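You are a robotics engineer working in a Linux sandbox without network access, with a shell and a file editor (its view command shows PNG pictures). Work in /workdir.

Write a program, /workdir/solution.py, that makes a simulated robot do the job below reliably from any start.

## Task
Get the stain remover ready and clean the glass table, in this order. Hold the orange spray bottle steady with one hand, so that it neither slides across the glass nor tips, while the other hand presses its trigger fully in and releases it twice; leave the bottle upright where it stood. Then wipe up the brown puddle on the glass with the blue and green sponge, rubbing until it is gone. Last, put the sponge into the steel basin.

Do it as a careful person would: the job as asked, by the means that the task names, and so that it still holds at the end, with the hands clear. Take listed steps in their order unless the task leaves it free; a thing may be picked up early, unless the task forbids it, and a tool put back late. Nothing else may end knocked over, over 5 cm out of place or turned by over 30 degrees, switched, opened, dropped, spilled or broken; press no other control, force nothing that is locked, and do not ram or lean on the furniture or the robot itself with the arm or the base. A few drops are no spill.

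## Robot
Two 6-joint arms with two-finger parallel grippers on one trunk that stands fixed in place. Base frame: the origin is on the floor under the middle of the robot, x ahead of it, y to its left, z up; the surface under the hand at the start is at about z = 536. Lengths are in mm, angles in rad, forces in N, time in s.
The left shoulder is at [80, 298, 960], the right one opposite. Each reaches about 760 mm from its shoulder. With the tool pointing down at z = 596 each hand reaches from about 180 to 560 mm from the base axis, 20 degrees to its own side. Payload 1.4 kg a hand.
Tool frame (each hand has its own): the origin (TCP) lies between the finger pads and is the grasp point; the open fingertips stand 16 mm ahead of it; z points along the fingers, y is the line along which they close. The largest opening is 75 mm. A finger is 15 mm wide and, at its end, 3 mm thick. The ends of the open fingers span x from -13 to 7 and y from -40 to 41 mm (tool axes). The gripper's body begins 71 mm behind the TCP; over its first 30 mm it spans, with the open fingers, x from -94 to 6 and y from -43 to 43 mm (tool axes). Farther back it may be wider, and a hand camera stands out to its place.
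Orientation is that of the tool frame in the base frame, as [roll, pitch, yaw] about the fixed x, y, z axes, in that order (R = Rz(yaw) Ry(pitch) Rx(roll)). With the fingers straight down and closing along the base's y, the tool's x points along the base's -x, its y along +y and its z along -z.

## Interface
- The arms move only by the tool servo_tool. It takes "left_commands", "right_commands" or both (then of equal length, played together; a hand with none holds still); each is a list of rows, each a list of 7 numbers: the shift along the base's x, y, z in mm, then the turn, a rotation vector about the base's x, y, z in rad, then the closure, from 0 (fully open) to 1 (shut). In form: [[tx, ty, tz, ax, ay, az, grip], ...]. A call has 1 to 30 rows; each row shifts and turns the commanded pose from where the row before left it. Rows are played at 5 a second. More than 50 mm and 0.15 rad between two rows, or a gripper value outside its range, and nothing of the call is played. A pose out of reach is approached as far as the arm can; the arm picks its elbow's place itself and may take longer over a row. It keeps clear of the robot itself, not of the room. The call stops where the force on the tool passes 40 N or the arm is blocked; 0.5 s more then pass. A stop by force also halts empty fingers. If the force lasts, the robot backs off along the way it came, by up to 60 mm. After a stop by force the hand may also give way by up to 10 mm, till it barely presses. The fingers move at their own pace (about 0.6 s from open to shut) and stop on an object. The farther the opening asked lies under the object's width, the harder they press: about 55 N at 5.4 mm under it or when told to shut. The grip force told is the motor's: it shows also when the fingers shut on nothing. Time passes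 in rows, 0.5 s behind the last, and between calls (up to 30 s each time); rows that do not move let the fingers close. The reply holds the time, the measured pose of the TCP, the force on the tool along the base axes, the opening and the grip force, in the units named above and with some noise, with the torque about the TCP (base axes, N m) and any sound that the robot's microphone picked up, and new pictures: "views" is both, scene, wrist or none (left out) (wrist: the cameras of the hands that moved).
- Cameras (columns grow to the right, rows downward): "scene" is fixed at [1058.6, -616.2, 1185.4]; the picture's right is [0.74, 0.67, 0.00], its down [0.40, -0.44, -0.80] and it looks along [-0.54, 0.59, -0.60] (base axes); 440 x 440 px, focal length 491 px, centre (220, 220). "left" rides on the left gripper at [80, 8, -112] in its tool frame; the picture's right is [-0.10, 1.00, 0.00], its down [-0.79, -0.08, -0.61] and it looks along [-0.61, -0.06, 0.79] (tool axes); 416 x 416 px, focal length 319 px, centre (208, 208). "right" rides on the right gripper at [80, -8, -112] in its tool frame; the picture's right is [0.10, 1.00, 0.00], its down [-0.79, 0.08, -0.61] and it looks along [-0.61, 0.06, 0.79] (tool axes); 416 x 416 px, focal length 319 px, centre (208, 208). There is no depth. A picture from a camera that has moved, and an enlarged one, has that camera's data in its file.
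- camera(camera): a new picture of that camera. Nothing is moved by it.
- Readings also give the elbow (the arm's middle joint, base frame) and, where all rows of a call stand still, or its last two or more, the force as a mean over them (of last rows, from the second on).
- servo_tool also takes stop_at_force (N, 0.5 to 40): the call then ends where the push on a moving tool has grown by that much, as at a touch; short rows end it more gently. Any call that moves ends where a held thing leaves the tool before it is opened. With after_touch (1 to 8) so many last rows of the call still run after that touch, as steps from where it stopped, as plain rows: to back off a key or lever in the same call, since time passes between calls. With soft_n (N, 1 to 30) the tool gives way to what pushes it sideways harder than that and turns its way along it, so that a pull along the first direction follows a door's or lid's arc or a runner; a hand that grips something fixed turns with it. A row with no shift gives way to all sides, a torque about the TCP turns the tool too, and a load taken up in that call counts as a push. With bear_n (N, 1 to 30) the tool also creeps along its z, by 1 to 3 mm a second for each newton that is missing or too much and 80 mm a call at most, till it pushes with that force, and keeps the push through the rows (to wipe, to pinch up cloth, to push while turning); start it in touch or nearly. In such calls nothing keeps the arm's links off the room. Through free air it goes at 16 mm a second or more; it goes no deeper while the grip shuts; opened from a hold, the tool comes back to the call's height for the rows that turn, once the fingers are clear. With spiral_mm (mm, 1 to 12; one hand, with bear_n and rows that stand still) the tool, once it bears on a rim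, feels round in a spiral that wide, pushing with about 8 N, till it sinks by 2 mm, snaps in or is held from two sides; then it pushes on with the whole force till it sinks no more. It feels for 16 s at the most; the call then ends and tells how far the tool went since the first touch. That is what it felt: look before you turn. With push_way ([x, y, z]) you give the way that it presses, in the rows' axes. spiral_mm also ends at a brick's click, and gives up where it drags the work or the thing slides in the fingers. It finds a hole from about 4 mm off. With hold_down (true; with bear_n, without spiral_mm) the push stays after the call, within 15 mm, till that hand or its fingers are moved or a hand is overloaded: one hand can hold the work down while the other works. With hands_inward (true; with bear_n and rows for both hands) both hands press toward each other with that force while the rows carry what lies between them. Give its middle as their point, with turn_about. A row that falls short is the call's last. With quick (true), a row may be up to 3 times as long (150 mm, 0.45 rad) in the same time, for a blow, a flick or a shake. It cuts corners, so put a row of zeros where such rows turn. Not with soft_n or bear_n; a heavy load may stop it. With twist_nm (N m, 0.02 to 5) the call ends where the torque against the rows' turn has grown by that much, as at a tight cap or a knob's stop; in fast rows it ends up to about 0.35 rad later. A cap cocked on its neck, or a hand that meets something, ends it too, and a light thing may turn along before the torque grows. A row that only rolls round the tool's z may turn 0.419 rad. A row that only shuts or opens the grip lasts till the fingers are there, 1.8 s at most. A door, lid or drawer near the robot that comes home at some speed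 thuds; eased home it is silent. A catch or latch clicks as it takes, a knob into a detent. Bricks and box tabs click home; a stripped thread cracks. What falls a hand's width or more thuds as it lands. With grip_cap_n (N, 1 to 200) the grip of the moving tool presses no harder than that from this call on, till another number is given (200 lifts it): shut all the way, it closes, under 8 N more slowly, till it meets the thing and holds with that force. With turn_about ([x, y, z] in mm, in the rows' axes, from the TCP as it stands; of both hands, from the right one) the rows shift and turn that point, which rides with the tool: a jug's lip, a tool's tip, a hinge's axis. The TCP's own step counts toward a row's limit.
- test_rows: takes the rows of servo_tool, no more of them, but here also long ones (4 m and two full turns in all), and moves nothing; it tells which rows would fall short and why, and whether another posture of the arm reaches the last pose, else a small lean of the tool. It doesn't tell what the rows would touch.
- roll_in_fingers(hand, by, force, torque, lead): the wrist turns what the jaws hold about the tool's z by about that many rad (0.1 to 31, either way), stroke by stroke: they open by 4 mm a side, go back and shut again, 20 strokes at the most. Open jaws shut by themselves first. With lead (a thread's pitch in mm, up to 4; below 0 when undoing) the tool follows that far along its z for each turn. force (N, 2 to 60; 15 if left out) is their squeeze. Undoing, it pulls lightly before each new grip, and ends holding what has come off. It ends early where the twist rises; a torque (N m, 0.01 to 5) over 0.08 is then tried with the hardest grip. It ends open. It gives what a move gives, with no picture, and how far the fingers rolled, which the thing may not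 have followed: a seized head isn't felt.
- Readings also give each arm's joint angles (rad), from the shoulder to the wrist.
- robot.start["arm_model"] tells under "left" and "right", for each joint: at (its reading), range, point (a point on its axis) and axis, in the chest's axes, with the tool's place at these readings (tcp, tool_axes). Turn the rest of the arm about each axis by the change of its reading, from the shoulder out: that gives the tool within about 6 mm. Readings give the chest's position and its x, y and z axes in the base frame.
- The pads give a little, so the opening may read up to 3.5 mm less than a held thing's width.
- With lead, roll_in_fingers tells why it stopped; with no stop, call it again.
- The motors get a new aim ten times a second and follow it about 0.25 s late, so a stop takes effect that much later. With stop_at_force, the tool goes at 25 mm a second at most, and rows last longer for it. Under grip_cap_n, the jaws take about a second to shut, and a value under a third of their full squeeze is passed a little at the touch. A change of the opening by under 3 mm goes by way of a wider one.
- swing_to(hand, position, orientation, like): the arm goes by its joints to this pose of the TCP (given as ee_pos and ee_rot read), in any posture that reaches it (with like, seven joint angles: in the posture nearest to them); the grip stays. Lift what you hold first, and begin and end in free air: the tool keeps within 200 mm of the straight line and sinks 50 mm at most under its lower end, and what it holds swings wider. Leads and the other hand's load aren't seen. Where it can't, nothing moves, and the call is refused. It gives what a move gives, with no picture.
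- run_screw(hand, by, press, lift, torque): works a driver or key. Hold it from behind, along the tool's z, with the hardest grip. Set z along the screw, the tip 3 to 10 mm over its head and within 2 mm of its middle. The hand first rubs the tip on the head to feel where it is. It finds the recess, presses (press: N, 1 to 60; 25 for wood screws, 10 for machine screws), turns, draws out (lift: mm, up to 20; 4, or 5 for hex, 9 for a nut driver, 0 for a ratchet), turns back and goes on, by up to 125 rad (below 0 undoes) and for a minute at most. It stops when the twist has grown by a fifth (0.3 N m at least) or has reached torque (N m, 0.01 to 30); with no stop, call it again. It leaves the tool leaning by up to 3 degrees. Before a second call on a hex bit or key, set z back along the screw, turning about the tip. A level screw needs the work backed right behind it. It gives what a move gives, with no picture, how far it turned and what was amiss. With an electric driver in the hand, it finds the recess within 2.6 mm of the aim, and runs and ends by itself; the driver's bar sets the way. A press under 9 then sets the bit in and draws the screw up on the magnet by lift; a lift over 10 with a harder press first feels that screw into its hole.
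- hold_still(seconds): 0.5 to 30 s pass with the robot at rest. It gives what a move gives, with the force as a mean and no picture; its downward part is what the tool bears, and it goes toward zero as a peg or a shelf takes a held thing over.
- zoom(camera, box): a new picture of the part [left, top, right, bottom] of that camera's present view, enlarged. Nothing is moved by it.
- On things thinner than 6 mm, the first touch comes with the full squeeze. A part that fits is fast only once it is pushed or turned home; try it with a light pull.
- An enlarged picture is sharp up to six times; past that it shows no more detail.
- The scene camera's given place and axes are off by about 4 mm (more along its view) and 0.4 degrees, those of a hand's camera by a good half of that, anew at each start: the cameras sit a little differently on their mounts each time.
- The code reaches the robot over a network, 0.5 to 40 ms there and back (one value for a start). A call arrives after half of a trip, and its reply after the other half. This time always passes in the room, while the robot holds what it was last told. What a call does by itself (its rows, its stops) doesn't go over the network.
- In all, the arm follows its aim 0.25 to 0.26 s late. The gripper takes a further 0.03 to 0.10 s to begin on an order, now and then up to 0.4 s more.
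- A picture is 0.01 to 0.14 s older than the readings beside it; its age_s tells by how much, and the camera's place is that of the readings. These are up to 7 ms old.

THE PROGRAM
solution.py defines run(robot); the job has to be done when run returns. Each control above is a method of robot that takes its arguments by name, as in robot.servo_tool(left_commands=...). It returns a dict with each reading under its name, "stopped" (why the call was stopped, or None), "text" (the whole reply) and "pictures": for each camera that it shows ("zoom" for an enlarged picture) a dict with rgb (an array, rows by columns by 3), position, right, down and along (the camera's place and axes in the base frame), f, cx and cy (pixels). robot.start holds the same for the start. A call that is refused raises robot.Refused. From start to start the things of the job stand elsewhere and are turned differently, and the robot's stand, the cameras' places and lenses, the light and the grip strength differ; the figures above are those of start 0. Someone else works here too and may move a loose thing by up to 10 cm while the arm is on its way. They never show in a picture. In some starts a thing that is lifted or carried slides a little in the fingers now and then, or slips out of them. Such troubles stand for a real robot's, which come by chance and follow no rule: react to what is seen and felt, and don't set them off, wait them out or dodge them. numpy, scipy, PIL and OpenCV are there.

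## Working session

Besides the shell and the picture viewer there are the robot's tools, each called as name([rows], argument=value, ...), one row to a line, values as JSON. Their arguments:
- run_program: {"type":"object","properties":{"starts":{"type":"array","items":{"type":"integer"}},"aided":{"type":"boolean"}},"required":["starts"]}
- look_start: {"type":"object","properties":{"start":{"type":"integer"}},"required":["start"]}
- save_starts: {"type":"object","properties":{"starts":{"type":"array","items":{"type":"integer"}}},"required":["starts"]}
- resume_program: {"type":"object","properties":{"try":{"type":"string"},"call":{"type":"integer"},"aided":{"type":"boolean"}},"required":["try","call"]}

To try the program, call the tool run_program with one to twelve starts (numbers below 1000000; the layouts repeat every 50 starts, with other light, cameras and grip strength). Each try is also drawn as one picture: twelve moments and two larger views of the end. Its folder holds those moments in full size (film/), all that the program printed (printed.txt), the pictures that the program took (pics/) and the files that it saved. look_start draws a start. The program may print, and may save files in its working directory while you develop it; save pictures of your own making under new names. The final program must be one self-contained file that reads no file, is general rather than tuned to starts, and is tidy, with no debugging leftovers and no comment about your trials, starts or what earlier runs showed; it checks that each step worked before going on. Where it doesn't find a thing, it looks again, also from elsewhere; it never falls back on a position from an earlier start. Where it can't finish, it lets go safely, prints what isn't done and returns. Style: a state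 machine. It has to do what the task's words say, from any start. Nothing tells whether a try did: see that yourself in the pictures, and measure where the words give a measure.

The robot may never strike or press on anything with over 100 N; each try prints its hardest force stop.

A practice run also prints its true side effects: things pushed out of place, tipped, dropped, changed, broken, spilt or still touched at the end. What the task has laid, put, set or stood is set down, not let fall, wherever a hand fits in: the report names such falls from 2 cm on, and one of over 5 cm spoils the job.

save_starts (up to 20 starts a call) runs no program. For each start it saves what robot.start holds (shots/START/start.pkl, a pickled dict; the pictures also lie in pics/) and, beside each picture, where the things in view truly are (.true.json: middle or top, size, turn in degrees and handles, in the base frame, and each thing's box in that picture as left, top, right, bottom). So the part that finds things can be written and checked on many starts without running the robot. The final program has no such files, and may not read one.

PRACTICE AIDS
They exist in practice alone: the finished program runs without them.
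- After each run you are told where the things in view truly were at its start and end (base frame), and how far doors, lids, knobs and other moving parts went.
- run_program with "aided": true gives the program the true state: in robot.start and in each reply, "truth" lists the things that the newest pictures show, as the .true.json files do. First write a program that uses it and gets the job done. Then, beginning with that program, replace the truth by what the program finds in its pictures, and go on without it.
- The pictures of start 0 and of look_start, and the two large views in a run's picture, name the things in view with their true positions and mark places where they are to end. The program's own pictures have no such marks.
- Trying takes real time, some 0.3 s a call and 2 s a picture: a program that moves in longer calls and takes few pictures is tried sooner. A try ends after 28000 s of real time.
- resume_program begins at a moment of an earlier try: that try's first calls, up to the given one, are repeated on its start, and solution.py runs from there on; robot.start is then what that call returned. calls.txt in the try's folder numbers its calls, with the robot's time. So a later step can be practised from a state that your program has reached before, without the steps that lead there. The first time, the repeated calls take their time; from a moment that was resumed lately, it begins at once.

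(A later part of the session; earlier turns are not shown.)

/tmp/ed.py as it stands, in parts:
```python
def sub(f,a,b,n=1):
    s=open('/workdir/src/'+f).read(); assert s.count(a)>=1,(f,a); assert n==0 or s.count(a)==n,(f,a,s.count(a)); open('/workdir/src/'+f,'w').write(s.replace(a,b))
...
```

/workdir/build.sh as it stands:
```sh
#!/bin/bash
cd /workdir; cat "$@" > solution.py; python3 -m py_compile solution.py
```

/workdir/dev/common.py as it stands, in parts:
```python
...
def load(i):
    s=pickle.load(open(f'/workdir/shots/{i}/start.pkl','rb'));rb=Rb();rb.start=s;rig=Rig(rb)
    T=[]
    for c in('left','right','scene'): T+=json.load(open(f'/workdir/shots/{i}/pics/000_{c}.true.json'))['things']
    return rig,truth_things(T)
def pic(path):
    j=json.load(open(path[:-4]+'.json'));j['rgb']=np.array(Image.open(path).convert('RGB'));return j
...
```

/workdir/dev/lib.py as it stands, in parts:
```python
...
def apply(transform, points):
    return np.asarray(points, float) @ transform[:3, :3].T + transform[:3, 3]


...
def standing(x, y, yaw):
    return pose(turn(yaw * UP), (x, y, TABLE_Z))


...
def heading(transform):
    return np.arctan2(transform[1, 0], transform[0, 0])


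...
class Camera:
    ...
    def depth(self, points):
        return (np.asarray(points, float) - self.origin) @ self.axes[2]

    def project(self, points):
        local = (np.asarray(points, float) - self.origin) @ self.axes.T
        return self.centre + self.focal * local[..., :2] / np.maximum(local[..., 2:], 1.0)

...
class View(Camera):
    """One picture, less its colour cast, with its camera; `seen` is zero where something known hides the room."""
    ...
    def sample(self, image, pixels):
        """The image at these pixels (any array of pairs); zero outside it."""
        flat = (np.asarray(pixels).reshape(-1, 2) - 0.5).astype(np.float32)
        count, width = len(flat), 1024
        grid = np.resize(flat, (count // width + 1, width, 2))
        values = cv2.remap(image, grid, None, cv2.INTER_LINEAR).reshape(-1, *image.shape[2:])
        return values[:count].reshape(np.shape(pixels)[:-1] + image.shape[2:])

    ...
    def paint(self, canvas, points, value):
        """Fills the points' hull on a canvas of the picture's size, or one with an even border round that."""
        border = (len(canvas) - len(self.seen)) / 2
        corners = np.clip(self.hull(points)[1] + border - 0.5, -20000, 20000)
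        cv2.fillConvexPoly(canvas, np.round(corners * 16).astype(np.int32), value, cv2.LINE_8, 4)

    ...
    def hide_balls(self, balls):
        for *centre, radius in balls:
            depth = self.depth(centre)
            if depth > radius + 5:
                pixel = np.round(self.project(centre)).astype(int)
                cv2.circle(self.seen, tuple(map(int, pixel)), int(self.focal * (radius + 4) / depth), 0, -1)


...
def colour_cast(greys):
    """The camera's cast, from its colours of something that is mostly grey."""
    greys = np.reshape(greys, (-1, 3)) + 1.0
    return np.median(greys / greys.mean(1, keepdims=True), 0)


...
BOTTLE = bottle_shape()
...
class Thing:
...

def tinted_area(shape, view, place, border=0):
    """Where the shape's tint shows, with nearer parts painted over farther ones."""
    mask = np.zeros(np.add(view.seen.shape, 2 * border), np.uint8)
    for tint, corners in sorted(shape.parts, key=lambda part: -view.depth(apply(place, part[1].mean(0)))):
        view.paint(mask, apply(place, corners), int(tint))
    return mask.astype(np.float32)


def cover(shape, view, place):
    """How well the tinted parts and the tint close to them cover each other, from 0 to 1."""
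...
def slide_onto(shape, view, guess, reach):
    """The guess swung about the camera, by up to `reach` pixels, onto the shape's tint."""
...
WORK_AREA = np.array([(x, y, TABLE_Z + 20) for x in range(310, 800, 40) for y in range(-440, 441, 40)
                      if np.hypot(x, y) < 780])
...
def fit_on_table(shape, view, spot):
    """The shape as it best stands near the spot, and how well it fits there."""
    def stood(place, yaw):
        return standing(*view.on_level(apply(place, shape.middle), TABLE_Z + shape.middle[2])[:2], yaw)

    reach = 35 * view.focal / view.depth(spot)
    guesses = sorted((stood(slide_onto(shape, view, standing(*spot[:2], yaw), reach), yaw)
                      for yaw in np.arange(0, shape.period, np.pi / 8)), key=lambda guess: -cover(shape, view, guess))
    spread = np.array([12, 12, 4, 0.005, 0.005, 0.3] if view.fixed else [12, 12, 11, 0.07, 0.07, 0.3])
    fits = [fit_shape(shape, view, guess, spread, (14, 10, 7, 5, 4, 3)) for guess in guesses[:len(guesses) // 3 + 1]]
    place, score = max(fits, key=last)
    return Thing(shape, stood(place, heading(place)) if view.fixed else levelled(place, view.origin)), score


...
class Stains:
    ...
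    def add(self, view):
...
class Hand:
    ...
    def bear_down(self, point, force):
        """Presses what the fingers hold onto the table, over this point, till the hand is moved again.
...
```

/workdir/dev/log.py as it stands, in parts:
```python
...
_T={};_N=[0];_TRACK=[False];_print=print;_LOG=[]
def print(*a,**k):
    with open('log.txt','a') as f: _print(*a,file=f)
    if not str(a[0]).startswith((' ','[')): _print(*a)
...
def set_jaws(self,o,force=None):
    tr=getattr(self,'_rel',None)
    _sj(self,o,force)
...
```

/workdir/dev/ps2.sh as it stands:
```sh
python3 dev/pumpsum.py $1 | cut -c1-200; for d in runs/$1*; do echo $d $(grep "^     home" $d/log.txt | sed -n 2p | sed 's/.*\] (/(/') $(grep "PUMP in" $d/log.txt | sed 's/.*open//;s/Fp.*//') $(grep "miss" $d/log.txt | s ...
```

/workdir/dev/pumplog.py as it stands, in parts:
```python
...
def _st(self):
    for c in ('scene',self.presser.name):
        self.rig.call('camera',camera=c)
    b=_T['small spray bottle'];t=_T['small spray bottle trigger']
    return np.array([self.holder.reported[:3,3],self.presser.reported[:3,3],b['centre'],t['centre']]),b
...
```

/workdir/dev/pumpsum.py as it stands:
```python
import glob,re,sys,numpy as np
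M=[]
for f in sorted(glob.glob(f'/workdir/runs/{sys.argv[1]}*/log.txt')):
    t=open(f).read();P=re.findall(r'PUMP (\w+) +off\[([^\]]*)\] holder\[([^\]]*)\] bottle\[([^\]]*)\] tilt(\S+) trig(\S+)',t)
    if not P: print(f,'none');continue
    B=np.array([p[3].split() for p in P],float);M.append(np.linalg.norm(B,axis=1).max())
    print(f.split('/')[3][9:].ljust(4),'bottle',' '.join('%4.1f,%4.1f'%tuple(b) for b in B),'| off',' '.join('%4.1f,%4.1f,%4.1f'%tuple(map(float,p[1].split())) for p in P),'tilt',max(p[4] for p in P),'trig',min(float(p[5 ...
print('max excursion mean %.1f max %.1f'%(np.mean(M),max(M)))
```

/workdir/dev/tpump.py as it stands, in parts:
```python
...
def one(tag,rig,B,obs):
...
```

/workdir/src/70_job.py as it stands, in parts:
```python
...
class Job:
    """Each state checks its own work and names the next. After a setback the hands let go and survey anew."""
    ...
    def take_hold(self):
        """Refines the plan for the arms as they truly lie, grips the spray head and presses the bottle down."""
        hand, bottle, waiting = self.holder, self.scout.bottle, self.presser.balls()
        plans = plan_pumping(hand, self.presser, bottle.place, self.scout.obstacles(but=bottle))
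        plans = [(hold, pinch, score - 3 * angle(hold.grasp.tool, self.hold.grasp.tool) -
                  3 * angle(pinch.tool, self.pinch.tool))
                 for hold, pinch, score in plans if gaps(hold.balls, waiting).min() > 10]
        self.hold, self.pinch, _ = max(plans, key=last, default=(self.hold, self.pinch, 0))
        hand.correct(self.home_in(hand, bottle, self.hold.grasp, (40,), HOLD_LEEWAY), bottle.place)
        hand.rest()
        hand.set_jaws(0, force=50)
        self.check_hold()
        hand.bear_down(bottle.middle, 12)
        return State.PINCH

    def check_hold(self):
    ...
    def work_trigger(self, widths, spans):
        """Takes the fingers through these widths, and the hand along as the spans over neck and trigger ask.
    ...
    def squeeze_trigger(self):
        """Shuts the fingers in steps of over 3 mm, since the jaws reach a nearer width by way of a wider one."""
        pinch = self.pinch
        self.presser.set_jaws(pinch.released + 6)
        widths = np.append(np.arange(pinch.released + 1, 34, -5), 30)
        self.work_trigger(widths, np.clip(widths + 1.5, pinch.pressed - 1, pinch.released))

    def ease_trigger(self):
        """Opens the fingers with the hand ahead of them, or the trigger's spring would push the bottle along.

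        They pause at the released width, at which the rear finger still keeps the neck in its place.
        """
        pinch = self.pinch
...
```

```bash
cd /workdir; cat > /tmp/e1.py <<'EOF'
from ed import sub, between
sub('30_vision.py','''def tinted_area(shape, view, place, border=0):
    """Where the shape's tint shows, with nearer parts painted over farther ones."""
    mask = np.zeros(np.add(view.seen.shape, 2 * border), np.uint8)
    for tint, corners in sorted(shape.parts, key=lambda part: -view.depth(apply(place, part[1].mean(0)))):
        view.paint(mask, apply(place, corners), int(tint))
    return mask.astype(np.float32)
''','''def tinted_parts(shape, view, place, border=0):
    """The number of the tinted part that shows at each pixel, or zero; nearer parts are painted over farther ones."""
    numbers = np.zeros(np.add(view.seen.shape, 2 * border), np.uint8)
    parts = [(apply(place, corners), number * tint) for number, (tint, corners) in enumerate(shape.parts, 1)]
    for corners, number in sorted(parts, key=lambda part: -view.depth(part[0].mean(0))):
        view.paint(numbers, corners, number)
    return numbers


def tinted_area(shape, view, place, border=0):
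    return (tinted_parts(shape, view, place, border) > 0).astype(np.float32)


def parts_found(shape, view, place):
    """How many of the tinted parts show their tint, less those that show none. Small ones tell front from back."""
    numbers = tinted_parts(shape, view, place).ravel()
    signs = ((2 * view.tints[shape.tint] - 1) * view.seen).ravel()
    return (np.bincount(numbers, signs) / (np.bincount(numbers) + 20))[1:].sum()
''')
sub('40_finding.py','''    reach = 35 * view.focal / view.depth(spot)
    guesses = sorted((stood(slide_onto(shape, view, standing(*spot[:2], yaw), reach), yaw)
                      for yaw in np.arange(0, shape.period, np.pi / 8)), key=lambda guess: -cover(shape, view, guess))
''','''    def rank(place, score):
        return score + 0.03 * parts_found(shape, view, place)

    reach = 35 * view.focal / view.depth(spot)
    guesses = [stood(slide_onto(shape, view, standing(*spot[:2], yaw), reach), yaw)
               for yaw in np.arange(0, shape.period, np.pi / 8)]
    guesses.sort(key=lambda guess: -rank(guess, cover(shape, view, guess)))
''')
sub('40_finding.py','place, score = max(fits, key=last)','place, score = max(fits, key=lambda fit: rank(*fit))')
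EOF
PYTHONPATH=/tmp python3 /tmp/e1.py; cd dev; cat ../src/[0-9]* > lib.py; cat > tflip3.py <<'EOF'
from common import *
import glob,re,os,sys
seen=set();out=[];L={}
rng=np.random.default_rng(0)
for d in sorted(glob.glob('/workdir/runs/0[3-6]*_start*')):
    s=int(d.split('start')[1])
    if s in seen: continue
    z=sorted(glob.glob(d+'/pics/*_zoom.png'))
    if not z or not os.path.exists(f'/workdir/shots/{s%50}'): continue
    seen.add(s)
    if s%50 not in L: L[s%50]=load(s%50)
    rig,th=L[s%50]
    sc=View(pic(d+'/pics/000_scene.png'));cast=colour_cast(sc.sample(sc.colour,sc.project(WORK_AREA)))
    b=th['bottle'].place;row=[s]
    for hide in (None,(-75,0,200),(75,0,200)):
        v=View(pic(z[0]),cast,fixed=True)
        if np.abs(v.project(apply(b,(0,0,150)))-220).max()>60: break
        if hide: v.hide_balls([[*apply(b,hide),40]])
        t,sc_=fit_on_table(BOTTLE,v,b[:3,3]+[*rng.normal(0,5,2),0])
        row+=[np.degrees((heading(t.place)-heading(b)+np.pi)%(2*np.pi)-np.pi),100*sc_]
    else: out.append(row)
out=np.array(out);print(len(out));print(np.abs(out).max(0),out.min(0));print(out[np.abs(out[:,1::2]).max(1)>4])
EOF
time python3 tflip3.py
```

```text
81
[276.   1.  92. 180.  92.   2.  92.] [   1.   -1.   74. -180.   75.   -2.   76.]
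[[ 267.   -0.   74. -180.   83.    0.   86.]]
real	3m51.054s
user	3m50.796s
sys	0m0.404s
```

```bash
cd /workdir; cat > /tmp/e1.py <<'EOF'
from ed import sub, between
sub('40_finding.py','score + 0.03 * parts_found','score + 0.05 * parts_found')
sub('70_job.py','''        hand.bear_down(bottle.middle, 12)
''','''        hand.bear_down(bottle.middle, 12)
        del self.attempts[hand]
''')
sub('70_job.py','''        """Shuts the fingers in steps of over 3 mm, since the jaws reach a nearer width by way of a wider one."""
        pinch = self.pinch
        self.presser.set_jaws(pinch.released + 6)
        widths = np.append(np.arange(pinch.released + 1, 34, -5), 30)
        self.work_trigger(widths, np.clip(widths + 1.5, pinch.pressed - 1, pinch.released))
''','''        """Shuts the fingers in steps of over 3 mm, since the jaws reach a nearer width by way of a wider one.

        They squeeze hard only if they stop early, since that makes them slide down the trigger.
        """
        hand, pinch = self.presser, self.pinch
        hand.set_jaws(pinch.released + 6)
        widths = np.append(np.arange(pinch.released + 1, 34, -5), 30)
        self.work_trigger(widths, np.clip(widths + 1.5, pinch.pressed - 1, pinch.released))
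        if hand.opening > pinch.pressed + 0.5:
            hand.set_jaws(30, force=55)
''')
EOF
PYTHONPATH=/tmp python3 /tmp/e1.py
cat >> dev/pumplog.py <<'EOF'
_sq=Job.squeeze_trigger
def squeeze_trigger(self):
    _sq(self)
    if self.presser.squeeze>35:
        _st(self);print(f" HARD open{self.presser.opening} {self.presser.squeeze} trig{_T['small spray bottle trigger'].get('now')}")
Job.squeeze_trigger=squeeze_trigger
EOF
./build.sh src/[0-9]* dev/log.py dev/pumplog.py
```

```text
(no output)
```

run_program(starts=[267,317,367,417,102,221,327,310], aided=true)

```text
start 267: the program ran to its end; ended at 93 s after 98 calls; force stops 0; side effects: sponge was laid on the spill, not wiped over it; picture: runs/067_start267/film.png
truly, at the start (base frame, mm): small spray bottle middle [541.0, 5.0, 648.0], turned -124.0 degrees; small spray bottle trigger middle [559.0, 30.0, 716.0], turned to -0.0 degrees (shut 0.0, open 20.0); sponge middle [508.0, 403.0, 552.0]; steel basin middle [632.0, -209.0, 575.0], turned -54.0 degrees
truly, at the end (base frame, mm): small spray bottle middle [541.0, 6.0, 648.0], turned -124.0 degrees; small spray bottle trigger middle [558.0, 31.0, 716.0], turned to -0.0 degrees (shut 0.0, open 20.0); sponge middle [508.0, 403.0, 552.0]; steel basin middle [632.0, -209.0, 575.0], turned -54.0 degrees
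truly, parts that move: small spray bottle trigger turns from 0 (shut) to 20 (open) degrees: -0 at the start, -0 to 20 on the way, -0 at the end
Not done: the puddle is not gone; the sponge is not in the basin.

start 317: the program ran to its end; ended at 96 s after 97 calls; force stops 0; side effects: sponge was laid on the spill, not wiped over it; picture: runs/067_start317/film.png
truly, at the start (base frame, mm): small spray bottle middle [541.0, 5.0, 648.0], turned -124.0 degrees; small spray bottle trigger middle [559.0, 30.0, 716.0], turned to -0.0 degrees (shut 0.0, open 20.0); sponge middle [508.0, 403.0, 552.0]; steel basin middle [632.0, -209.0, 575.0], turned -54.0 degrees
truly, at the end (base frame, mm): small spray bottle middle [541.0, 5.0, 648.0], turned -124.0 degrees; small spray bottle trigger middle [558.0, 30.0, 716.0], turned to -0.0 degrees (shut 0.0, open 20.0); sponge middle [508.0, 403.0, 552.0]; steel basin middle [632.0, -209.0, 575.0], turned -54.0 degrees
truly, parts that move: small spray bottle trigger turns from 0 (shut) to 20 (open) degrees: -0 at the start, -0 to 20 on the way, -0 at the end
Not done: the puddle is not gone; the sponge is not in the basin.

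start 367: the program ran to its end; ended at 94 s after 98 calls; force stops 0; side effects: sponge was laid on the spill, not wiped over it; picture: runs/067_start367/film.png
truly, at the start (base frame, mm): small spray bottle middle [541.0, 5.0, 648.0], turned -124.0 degrees; small spray bottle trigger middle [559.0, 30.0, 716.0], turned to -0.0 degrees (shut 0.0, open 20.0); sponge middle [508.0, 403.0, 552.0]; steel basin middle [632.0, -209.0, 575.0], turned -54.0 degrees
truly, at the end (base frame, mm): small spray bottle middle [541.0, 5.0, 648.0], turned -123.0 degrees; small spray bottle trigger middle [557.0, 31.0, 716.0], turned to -0.0 degrees (shut 0.0, open 20.0); sponge middle [508.0, 403.0, 552.0]; steel basin middle [632.0, -209.0, 575.0], turned -54.0 degrees
truly, parts that move: small spray bottle trigger turns from 0 (shut) to 20 (open) degrees: -0 at the start, -0 to 20 on the way, -0 at the end
Not done: the puddle is not gone; the sponge is not in the basin.

start 417: the program ran to its end; ended at 94 s after 96 calls; force stops 0; side effects: sponge was laid on the spill, not wiped over it; picture: runs/067_start417/film.png
truly, at the start (base frame, mm): small spray bottle middle [541.0, 5.0, 648.0], turned -124.0 degrees; small spray bottle trigger middle [559.0, 30.0, 716.0], turned to -0.0 degrees (shut 0.0, open 20.0); sponge middle [508.0, 403.0, 552.0]; steel basin middle [632.0, -209.0, 575.0], turned -54.0 degrees
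truly, at the end (base frame, mm): small spray bottle middle [540.0, 5.0, 648.0], turned -124.0 degrees; small spray bottle trigger middle [557.0, 31.0, 716.0], turned to -0.0 degrees (shut 0.0, open 20.0); sponge middle [508.0, 403.0, 552.0]; steel basin middle [632.0, -209.0, 575.0], turned -54.0 degrees
truly, parts that move: small spray bottle trigger turns from 0 (shut) to 20 (open) degrees: -0 at the start, -0 to 20 on the way, -0 at the end
Not done: the puddle is not gone; the sponge is not in the basin.

start 102: the program ran to its end; ended at 85 s after 94 calls; force stops 0; side effects: sponge was laid on the spill, not wiped over it; picture: runs/067_start102/film.png
truly, at the start (base frame, mm): small spray bottle middle [602.0, 59.0, 648.0], turned 176.0 degrees; small spray bottle trigger middle [633.0, 57.0, 716.0], turned to -0.0 degrees (shut 0.0, open 20.0); sponge middle [578.0, 272.0, 552.0]; steel basin middle [570.0, -215.0, 575.0], turned 32.0 degrees
truly, at the end (base frame, mm): small spray bottle middle [601.0, 63.0, 648.0], turned 178.0 degrees; small spray bottle trigger middle [632.0, 61.0, 716.0], turned to -0.0 degrees (shut 0.0, open 20.0); sponge middle [578.0, 272.0, 552.0]; steel basin middle [570.0, -215.0, 575.0], turned 32.0 degrees
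truly, parts that move: small spray bottle trigger turns from 0 (shut) to 20 (open) degrees: -0 at the start, -0 to 20 on the way, -0 at the end
Not done: the puddle is not gone; the sponge is not in the basin.

start 221: the program ran to its end; ended at 88 s after 89 calls; force stops 0; side effects: sponge was laid on the spill, not wiped over it; picture: runs/067_start221/film.png
truly, at the start (base frame, mm): small spray bottle middle [410.0, -121.0, 648.0], turned 152.0 degrees; small spray bottle trigger middle [437.0, -135.0, 716.0], turned to -0.0 degrees (shut 0.0, open 20.0); sponge middle [626.0, 228.0, 552.0]; steel basin middle [676.0, -208.0, 575.0], turned 2.0 degrees
truly, at the end (base frame, mm): small spray bottle middle [410.0, -118.0, 648.0], turned 153.0 degrees; small spray bottle trigger middle [438.0, -132.0, 716.0], turned to -0.0 degrees (shut 0.0, open 20.0); sponge middle [626.0, 228.0, 552.0]; steel basin middle [676.0, -208.0, 575.0], turned 2.0 degrees
truly, parts that move: small spray bottle trigger turns from 0 (shut) to 20 (open) degrees: -0 at the start, -0 to 20 on the way, -0 at the end
Not done: the puddle is not gone; the sponge is not in the basin.

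start 327: the program ran to its end; ended at 108 s after 106 calls; force stops 0; side effects: sponge was laid on the spill, not wiped over it; picture: runs/067_start327/film.png
truly, at the start (base frame, mm): small spray bottle middle [403.0, -105.0, 648.0], turned 112.0 degrees; small spray bottle trigger middle [414.0, -133.0, 716.0], turned to -0.0 degrees (shut 0.0, open 20.0); sponge middle [481.0, 198.0, 552.0]; steel basin middle [587.0, -387.0, 575.0], turned -136.0 degrees
truly, at the end (base frame, mm): small spray bottle middle [402.0, -106.0, 648.0], turned 111.0 degrees; small spray bottle trigger middle [414.0, -134.0, 716.0], turned to -0.0 degrees (shut 0.0, open 20.0); sponge middle [481.0, 198.0, 552.0]; steel basin middle [587.0, -387.0, 575.0], turned -136.0 degrees
truly, parts that move: small spray bottle trigger turns from 0 (shut) to 20 (open) degrees: -0 at the start, -0 to 20 on the way, -0 at the end
Not done: the puddle is not gone; the sponge is not in the basin.

start 310: the program ran to its end; ended at 86 s after 92 calls; force stops 0; side effects: sponge was laid on the spill, not wiped over it; picture: runs/067_start310/film.png
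truly, at the start (base frame, mm): small spray bottle middle [459.0, 33.0, 648.0], turned -138.0 degrees; small spray bottle trigger middle [482.0, 53.0, 716.0], turned to -0.0 degrees (shut 0.0, open 20.0); sponge middle [560.0, 197.0, 552.0]; steel basin middle [619.0, -243.0, 575.0], turned 119.0 degrees
truly, at the end (base frame, mm): small spray bottle middle [458.0, 32.0, 648.0], turned -137.0 degrees; small spray bottle trigger middle [481.0, 52.0, 716.0], turned to -0.0 degrees (shut 0.0, open 20.0); sponge middle [560.0, 197.0, 552.0]; steel basin middle [619.0, -243.0, 575.0], turned 119.0 degrees
truly, parts that move: small spray bottle trigger turns from 0 (shut) to 20 (open) degrees: -0 at the start, -0 to 20 on the way, -0 at the end
Not done: the puddle is not gone; the sponge is not in the basin.
```

```bash
cd /workdir; bash dev/ps2.sh 067; grep "!\|Setback\|HARD" runs/067*/log.txt | cut -c1-200; grep -h "PUMP\|HARD\|B\[" runs/067_start102/log.txt runs/067_start221/log.txt | cut -c1-220
```

```text
102  bottle  0.0, 0.0 -1.1, 0.9 -1.1, 0.9 -1.1, 1.9 | off  2.7, 1.3,-2.2  0.9, 1.5,-1.6  1.8,-0.6, 1.1 -0.9,-0.3, 1.6 tilt 1 trig 20.0 
221  bottle  0.9, 0.5 -0.5, 0.9 -0.5, 0.9 -0.9, 1.8 | off  3.5, 1.6, 0.1 -1.3, 1.9,-0.7  3.0, 0.6,-0.9  2.1, 1.7,-1.1 tilt 0 trig 20.0 
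267  bottle  0.8, 0.6  0.0, 0.0  0.3, 1.4  0.0, 0.0 | off -1.2, 0.2,-1.2 -0.4, 1.8,-2.0 -0.4, 0.7,-1.0  1.0, 2.0,-1.3 tilt 0 trig 20.0 
310  bottle -0.1, 1.4  0.7,-0.7  0.7, 0.7 -1.4,-0.1 | off  0.5, 5.9,-7.9  2.6, 1.8,-3.2 -0.1, 1.5,-2.2 -0.2, 2.5,-1.1 tilt 0 trig 20.0 
317  bottle  0.3, 1.4  0.0, 0.0  0.3, 1.4  0.0, 0.0 | off -2.3, 0.9,-1.3 -0.9, 2.0,-1.8 -0.4, 0.9,-1.9  0.4, 2.7,-0.9 tilt 0 trig 20.0 
327  bottle  0.0, 0.0  0.0, 0.0  0.0, 0.0  0.0, 0.0 | off -1.3,-0.1,-1.8  0.3,-0.7, 1.1 -0.9,-0.9,-3.2 -1.4,-0.8,-1.5 tilt 1 trig 20.0 
367  bottle  0.9, 0.5  0.0, 0.0  0.0, 0.0  0.0, 0.0 | off -0.3, 1.0,-0.5  1.5, 1.1, 1.5  0.3, 2.5,-2.1  1.4, 2.7,-1.5 tilt 0 trig 20.0 
417  bottle  0.3, 1.4 -0.6, 0.8  0.3, 1.4 -0.6, 0.8 | off -0.4, 1.1,-1.6  0.2, 0.7, 0.3 -1.0,-1.4, 2.3  0.8, 0.2, 1.6 tilt 0 trig 20.0 
max excursion mean 1.4 max 2.2
runs/067_start102 (+1, 24,-14, 20) m 5.9 room0.12 gap17 57.8 (66,56) 58.7 (66,56) miss [ 0.4 0.2 -0.3] [ 0.3 0.5 -0.3]
runs/067_start221 (+1, 24, -7, 20) m 6.2 room0.26 gap31 59.1 (66,55) 58.8 (66,55) miss [-0.5 -0.5 -1.3] [-1.1 -0.2 -0.2]
runs/067_start267 (-1, 12, 14, -0) m 4.6 room0.08 gap14 50.6 (62,51) 49.9 (62,51) miss [ 0.6 -0.8 0.6] [ 0.2 -0.1 -0.1]
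runs/067_start310 (-1, 12, 28,-10) m 4.7 room0.12 gap11 36.1 (59,46) 45.6 (59,46) miss [ 1.2 -0.4 0.4] [-0.1 0.2 -0.3]
runs/067_start317 (-1, 16, 28,-10) m 3.2 room0.08 gap11 46.5 (59,47) 45.9 (59,47) miss [ 0.7 -0.9 -0.2] [ 0.1 -0.1 -0.1]
runs/067_start327 (+1, 48, 0, 0) m 4.4 room0.17 gap11 48.9 (63,53) 47.9 (63,53) miss [-0.9 0. 0.8] [ 0.4 -0.4 0.1]
runs/067_start367 (-1, 16, 28,-10) m 3.2 room0.10 gap10 46.9 (59,47) 43.8 (59,47) miss [ 0.6 -0.9 -0.4] [0. 0. 0.]
runs/067_start417 (-1, 12, 14, -0) m 4.6 room0.07 gap15 50.5 (62,51) 52.3 (62,51) miss [ 0.6 -0.3 -0.1] [-0.1 0. 0.1]
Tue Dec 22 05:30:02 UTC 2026
runs/067_start102/log.txt: HARD open55.5 59.2 trig20.0
runs/067_start102/log.txt: HARD open56.4 56.2 trig20.0
runs/067_start221/log.txt: HARD open56.2 50.3 trig20.0
runs/067_start221/log.txt: HARD open55.9 50.0 trig20.0
runs/067_start417/log.txt: HARD open51.8 54.6 trig20.0
    bottle [590.1  59.4] err[-3.6 -0.1] -0d basin [ 566. -220.] err[-4. -5.] 0d sponge [572.4 270.4] err[-5.6 -1.6] 0d B[602.0, 59.0, 648.0] 176.0 0
    bottle [590.1  59.4] err[-3.6 -0.1] -0d basin [ 566. -220.] err[-4. -5.] 0d sponge [572.4 270.4] err[-5.6 -1.6] 0d B[602.0, 59.0, 648.0] 176.0 0 holder right 23.8 46.8
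    B[602.0, 59.0, 648.0] 176.0 0
 PUMP in  off[ 2.7  1.3 -2.2] holder[-0.4  0.3  0. ] bottle[0. 0.] tilt0 trig20.0 open57.8 (66,56) Fp[ 3.6 -1.2  0.7]
 HARD open55.5 59.2 trig20.0
 PUMP out off[ 0.9  1.5 -1.6] holder[-0.   0.1 -0.1] bottle[-1.1  0.9] tilt0 trig-0.0 open75.1 (66,56) Fp[ 0.4 -0.5  0.4]
    B[602.0, 60.0, 649.0] 177.0 0
 PUMP in  off[ 1.8 -0.6  1.1] holder[-0.5  0.6  0.2] bottle[-1.1  0.9] tilt0 trig20.0 open58.7 (66,56) Fp[ 3.5 -1.2  1.1]
 HARD open56.4 56.2 trig20.0
 PUMP out off[-0.9 -0.3  1.6] holder[0.5 0.1 0. ] bottle[-1.1  1.9] tilt1 trig-0.0 open74.9 (66,56) Fp[ 2.3 -0.1  0.2]
    B[601.0, 61.0, 649.0] 177.0 1
    bottle [590.1  59.4] err[-2.6 -3.8] -2d basin [ 566. -220.] err[-4. -5.] 0d sponge [572.4 270.4] err[-5.6 -1.6] 0d B[601.0, 63.0, 648.0] 178.0 0
    bottle [ 398.3 -123.7] err[-4.3 -6.6] 0d basin [ 670. -216.] err[-6. -8.] 0d sponge [622.5 220.9] err[-3.5 -7.1] -0d B[410.0, -121.0, 648.0] 152.0 0
    bottle [ 398.3 -123.7] err[-4.3 -7.6] 0d basin [ 670. -216.] err[-6. -8.] 0d sponge [622.5 220.9] err[-3.5 -7.1] -0d B[410.0, -120.0, 648.0] 152.0 0 holder right 24.3 52.4
    B[410.0, -120.0, 648.0] 152.0 0
 PUMP in  off[3.5 1.6 0.1] holder[ 0.5  0.1 -0.3] bottle[0.9 0.5] tilt0 trig20.0 open59.1 (66,55) Fp[ 6.1 -0.5 -0.2]
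 HARD open56.2 50.3 trig20.0
 PUMP out off[-1.3  1.9 -0.7] holder[-0.6  0.3 -0.1] bottle[-0.5  0.9] tilt0 trig-0.0 open74.3 (66,55) Fp[-4.4  0.3  2.1]
    B[410.0, -119.0, 648.0] 153.0 0
 PUMP in  off[ 3.   0.6 -0.9] holder[0.1 0.  0. ] bottle[-0.5  0.9] tilt0 trig20.0 open58.8 (66,55) Fp[ 5.6 -1.  -0.1]
 HARD open55.9 50.0 trig20.0
 PUMP out off[ 2.1  1.7 -1.1] holder[ 0.1  0.5 -0.2] bottle[-0.9  1.8] tilt0 trig-0.0 open75.2 (66,55) Fp[ 0.6 -0.5  0.5]
    B[410.0, -118.0, 648.0] 153.0 0
    bottle [ 398.3 -123.7] err[-4.3 -9.5] -1d basin [ 670. -216.] err[-6. -8.] 0d sponge [622.5 220.9] err[-3.5 -7.1] -0d B[410.0, -118.0, 648.0] 153.0 0
```

```bash
cd /workdir; awk 'length>120 {print FILENAME": "FNR}' src/*; ./build.sh src/[0-9]* dev/log.py; cp -r src /tmp/src_068
```

```text
(no output)
```

run_program(starts=[400,401,402,403,404,405,406,407,408,409,421,171])

```text
start 400: the program ran to its end; ended at 219 s after 165 calls; force stops 0; side effects: none; picture: runs/068_start400/film.png
truly, at the start (base frame, mm): small spray bottle middle [575.0, 165.0, 648.0], turned -177.0 degrees; small spray bottle trigger middle [605.0, 167.0, 716.0], turned to -0.0 degrees (shut 0.0, open 20.0); sponge middle [509.0, 298.0, 552.0]; steel basin middle [723.0, -215.0, 575.0], turned 119.0 degrees
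truly, at the end (base frame, mm): small spray bottle middle [574.0, 167.0, 648.0], turned -176.0 degrees; small spray bottle trigger middle [604.0, 169.0, 716.0], turned to -0.0 degrees (shut 0.0, open 20.0); sponge middle [712.0, -209.0, 556.0]; steel basin middle [723.0, -215.0, 575.0], turned 119.0 degrees
truly, parts that move: small spray bottle trigger turns from 0 (shut) to 20 (open) degrees: -0 at the start, -0 to 20 on the way, -0 at the end
The job is done.

start 401: the program ran to its end; ended at 234 s after 145 calls; force stops 0; side effects: none; picture: runs/068_start401/film.png
truly, at the start (base frame, mm): small spray bottle middle [434.0, -18.0, 648.0], turned 135.0 degrees; small spray bottle trigger middle [456.0, -40.0, 716.0], turned to -0.0 degrees (shut 0.0, open 20.0); sponge middle [524.0, 149.0, 552.0]; steel basin middle [487.0, -317.0, 575.0], turned -162.0 degrees
truly, at the end (base frame, mm): small spray bottle middle [433.0, -18.0, 648.0], turned 136.0 degrees; small spray bottle trigger middle [454.0, -39.0, 716.0], turned to -0.0 degrees (shut 0.0, open 20.0); sponge middle [481.0, -315.0, 556.0]; steel basin middle [487.0, -317.0, 575.0], turned -162.0 degrees
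truly, parts that move: small spray bottle trigger turns from 0 (shut) to 20 (open) degrees: -0 at the start, -0 to 20 on the way, -0 at the end
The job is done.

start 402: the program ran to its end; ended at 217 s after 151 calls; force stops 0; side effects: none; picture: runs/068_start402/film.png
truly, at the start (base frame, mm): small spray bottle middle [602.0, 59.0, 648.0], turned 176.0 degrees; small spray bottle trigger middle [633.0, 57.0, 716.0], turned to -0.0 degrees (shut 0.0, open 20.0); sponge middle [578.0, 272.0, 552.0]; steel basin middle [570.0, -215.0, 575.0], turned 32.0 degrees
truly, at the end (base frame, mm): small spray bottle middle [604.0, 58.0, 648.0], turned 174.0 degrees; small spray bottle trigger middle [635.0, 55.0, 716.0], turned to -0.0 degrees (shut 0.0, open 20.0); sponge middle [560.0, -206.0, 556.0]; steel basin middle [570.0, -215.0, 575.0], turned 32.0 degrees
truly, parts that move: small spray bottle trigger turns from 0 (shut) to 20 (open) degrees: -0 at the start, -0 to 20 on the way, -0 at the end
The job is done.

start 403: the program ran to its end; ended at 226 s after 146 calls; force stops 0; side effects: none; picture: runs/068_start403/film.png
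truly, at the start (base frame, mm): small spray bottle middle [479.0, -30.0, 648.0], turned 169.0 degrees; small spray bottle trigger middle [509.0, -36.0, 716.0], turned to -0.0 degrees (shut 0.0, open 20.0); sponge middle [553.0, 191.0, 552.0]; steel basin middle [530.0, -336.0, 575.0], turned -67.0 degrees
truly, at the end (base frame, mm): small spray bottle middle [479.0, -31.0, 648.0], turned 169.0 degrees; small spray bottle trigger middle [510.0, -37.0, 716.0], turned to -0.0 degrees (shut 0.0, open 20.0); sponge middle [521.0, -312.0, 556.0]; steel basin middle [530.0, -336.0, 575.0], turned -67.0 degrees
truly, parts that move: small spray bottle trigger turns from 0 (shut) to 20 (open) degrees: -0 at the start, -0 to 20 on the way, -0 at the end
The job is done.

start 404: the program ran to its end; ended at 251 s after 165 calls; force stops 0; side effects: none; picture: runs/068_start404/film.png
truly, at the start (base frame, mm): small spray bottle middle [534.0, -51.0, 648.0], turned 15.0 degrees; small spray bottle trigger middle [505.0, -59.0, 716.0], turned to -0.0 degrees (shut 0.0, open 20.0); sponge middle [492.0, 289.0, 552.0]; steel basin middle [508.0, -353.0, 575.0], turned -135.0 degrees
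truly, at the end (base frame, mm): small spray bottle middle [534.0, -51.0, 648.0], turned 15.0 degrees; small spray bottle trigger middle [504.0, -59.0, 716.0], turned to -0.0 degrees (shut 0.0, open 20.0); sponge middle [521.0, -353.0, 556.0]; steel basin middle [508.0, -353.0, 575.0], turned -135.0 degrees
truly, parts that move: small spray bottle trigger turns from 0 (shut) to 20 (open) degrees: -0 at the start, -0 to 20 on the way, -0 at the end
The job is done.

start 405: the program ran to its end; ended at 242 s after 171 calls; force stops 0; side effects: none; picture: runs/068_start405/film.png
truly, at the start (base frame, mm): small spray bottle middle [508.0, -33.0, 648.0], turned -51.0 degrees; small spray bottle trigger middle [489.0, -9.0, 716.0], turned to -0.0 degrees (shut 0.0, open 20.0); sponge middle [537.0, 186.0, 552.0]; steel basin middle [678.0, -243.0, 575.0], turned 69.0 degrees
truly, at the end (base frame, mm): small spray bottle middle [509.0, -34.0, 648.0], turned -51.0 degrees; small spray bottle trigger middle [490.0, -10.0, 716.0], turned to -0.0 degrees (shut 0.0, open 20.0); sponge middle [674.0, -231.0, 556.0]; steel basin middle [678.0, -243.0, 575.0], turned 69.0 degrees
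truly, parts that move: small spray bottle trigger turns from 0 (shut) to 20 (open) degrees: -0 at the start, -0 to 20 on the way, -0 at the end
The job is done.

start 406: the program ran to its end; ended at 224 s after 158 calls; force stops 0; side effects: sponge was let fall 2 cm into its place; picture: runs/068_start406/film.png
truly, at the start (base frame, mm): small spray bottle middle [565.0, -3.0, 648.0], turned 93.0 degrees; small spray bottle trigger middle [566.0, -33.0, 716.0], turned to -0.0 degrees (shut 0.0, open 20.0); sponge middle [568.0, 272.0, 552.0]; steel basin middle [740.0, -244.0, 575.0], turned -120.0 degrees
truly, at the end (base frame, mm): small spray bottle middle [564.0, -2.0, 648.0], turned 93.0 degrees; small spray bottle trigger middle [566.0, -33.0, 716.0], turned to -0.0 degrees (shut 0.0, open 20.0); sponge middle [728.0, -236.0, 556.0]; steel basin middle [740.0, -244.0, 575.0], turned -120.0 degrees
truly, parts that move: small spray bottle trigger turns from 0 (shut) to 20 (open) degrees: -0 at the start, -0 to 20 on the way, -0 at the end
The job is done.

start 407: the program ran to its end; ended at 221 s after 155 calls; force stops 0; side effects: none; picture: runs/068_start407/film.png
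truly, at the start (base frame, mm): small spray bottle middle [518.0, -47.0, 648.0], turned -125.0 degrees; small spray bottle trigger middle [536.0, -22.0, 716.0], turned to -0.0 degrees (shut 0.0, open 20.0); sponge middle [531.0, 223.0, 552.0]; steel basin middle [658.0, -276.0, 575.0], turned 48.0 degrees
truly, at the end (base frame, mm): small spray bottle middle [518.0, -47.0, 648.0], turned -125.0 degrees; small spray bottle trigger middle [535.0, -22.0, 716.0], turned to -0.0 degrees (shut 0.0, open 20.0); sponge middle [652.0, -258.0, 556.0]; steel basin middle [658.0, -276.0, 575.0], turned 48.0 degrees
truly, parts that move: small spray bottle trigger turns from 0 (shut) to 20 (open) degrees: -0 at the start, -0 to 20 on the way, -0 at the end
The job is done.

start 408: the program ran to its end; ended at 234 s after 154 calls; force stops 0; side effects: none; picture: runs/068_start408/film.png
truly, at the start (base frame, mm): small spray bottle middle [587.0, 7.0, 648.0], turned -170.0 degrees; small spray bottle trigger middle [617.0, 12.0, 716.0], turned to -0.0 degrees (shut 0.0, open 20.0); sponge middle [344.0, 296.0, 552.0]; steel basin middle [503.0, -291.0, 575.0], turned -65.0 degrees
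truly, at the end (base frame, mm): small spray bottle middle [586.0, 7.0, 648.0], turned -171.0 degrees; small spray bottle trigger middle [616.0, 12.0, 716.0], turned to -0.0 degrees (shut 0.0, open 20.0); sponge middle [493.0, -287.0, 556.0]; steel basin middle [503.0, -291.0, 575.0], turned -65.0 degrees
truly, parts that move: small spray bottle trigger turns from 0 (shut) to 20 (open) degrees: -0 at the start, -0 to 20 on the way, -0 at the end
The job is done.

start 409: the program ran to its end; ended at 243 s after 169 calls; force stops 0; side effects: none; picture: runs/068_start409/film.png
truly, at the start (base frame, mm): small spray bottle middle [597.0, 39.0, 648.0], turned 55.0 degrees; small spray bottle trigger middle [579.0, 14.0, 716.0], turned to -0.0 degrees (shut 0.0, open 20.0); sponge middle [482.0, 255.0, 552.0]; steel basin middle [467.0, -302.0, 575.0], turned -13.0 degrees
truly, at the end (base frame, mm): small spray bottle middle [597.0, 41.0, 648.0], turned 54.0 degrees; small spray bottle trigger middle [579.0, 16.0, 716.0], turned to -0.0 degrees (shut 0.0, open 20.0); sponge middle [472.0, -304.0, 556.0]; steel basin middle [467.0, -302.0, 575.0], turned -13.0 degrees
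truly, parts that move: small spray bottle trigger turns from 0 (shut) to 20 (open) degrees: -0 at the start, -0 to 20 on the way, -0 at the end
The job is done.

start 421: the program ran to its end; ended at 219 s after 166 calls; force stops 0; side effects: none; picture: runs/068_start421/film.png
truly, at the start (base frame, mm): small spray bottle middle [410.0, -121.0, 648.0], turned 152.0 degrees; small spray bottle trigger middle [437.0, -135.0, 716.0], turned to -0.0 degrees (shut 0.0, open 20.0); sponge middle [626.0, 228.0, 552.0]; steel basin middle [676.0, -208.0, 575.0], turned 2.0 degrees
truly, at the end (base frame, mm): small spray bottle middle [406.0, -116.0, 648.0], turned 153.0 degrees; small spray bottle trigger middle [434.0, -130.0, 716.0], turned to -0.0 degrees (shut 0.0, open 20.0); sponge middle [645.0, -224.0, 557.0]; steel basin middle [672.0, -211.0, 575.0], turned 1.0 degrees
truly, parts that move: small spray bottle trigger turns from 0 (shut) to 20 (open) degrees: -0 at the start, -0 to 20 on the way, -0 at the end
The job is done.

start 171: the program ran to its end; ended at 258 s after 201 calls; force stops 0; side effects: none; picture: runs/068_start171/film.png
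truly, at the start (base frame, mm): small spray bottle middle [410.0, -121.0, 648.0], turned 152.0 degrees; small spray bottle trigger middle [437.0, -135.0, 716.0], turned to -0.0 degrees (shut 0.0, open 20.0); sponge middle [626.0, 228.0, 552.0]; steel basin middle [676.0, -208.0, 575.0], turned 2.0 degrees
truly, at the end (base frame, mm): small spray bottle middle [410.0, -119.0, 648.0], turned 153.0 degrees; small spray bottle trigger middle [437.0, -133.0, 716.0], turned to -0.0 degrees (shut 0.0, open 20.0); sponge middle [681.0, -221.0, 556.0]; steel basin middle [676.0, -208.0, 575.0], turned 2.0 degrees
truly, parts that move: small spray bottle trigger turns from 0 (shut) to 20 (open) degrees: -0 at the start, -0 to 20 on the way, -0 at the end
Setback while picking up the sponge: the right hand does not see the blue-green thing where it was
The job is done.
```

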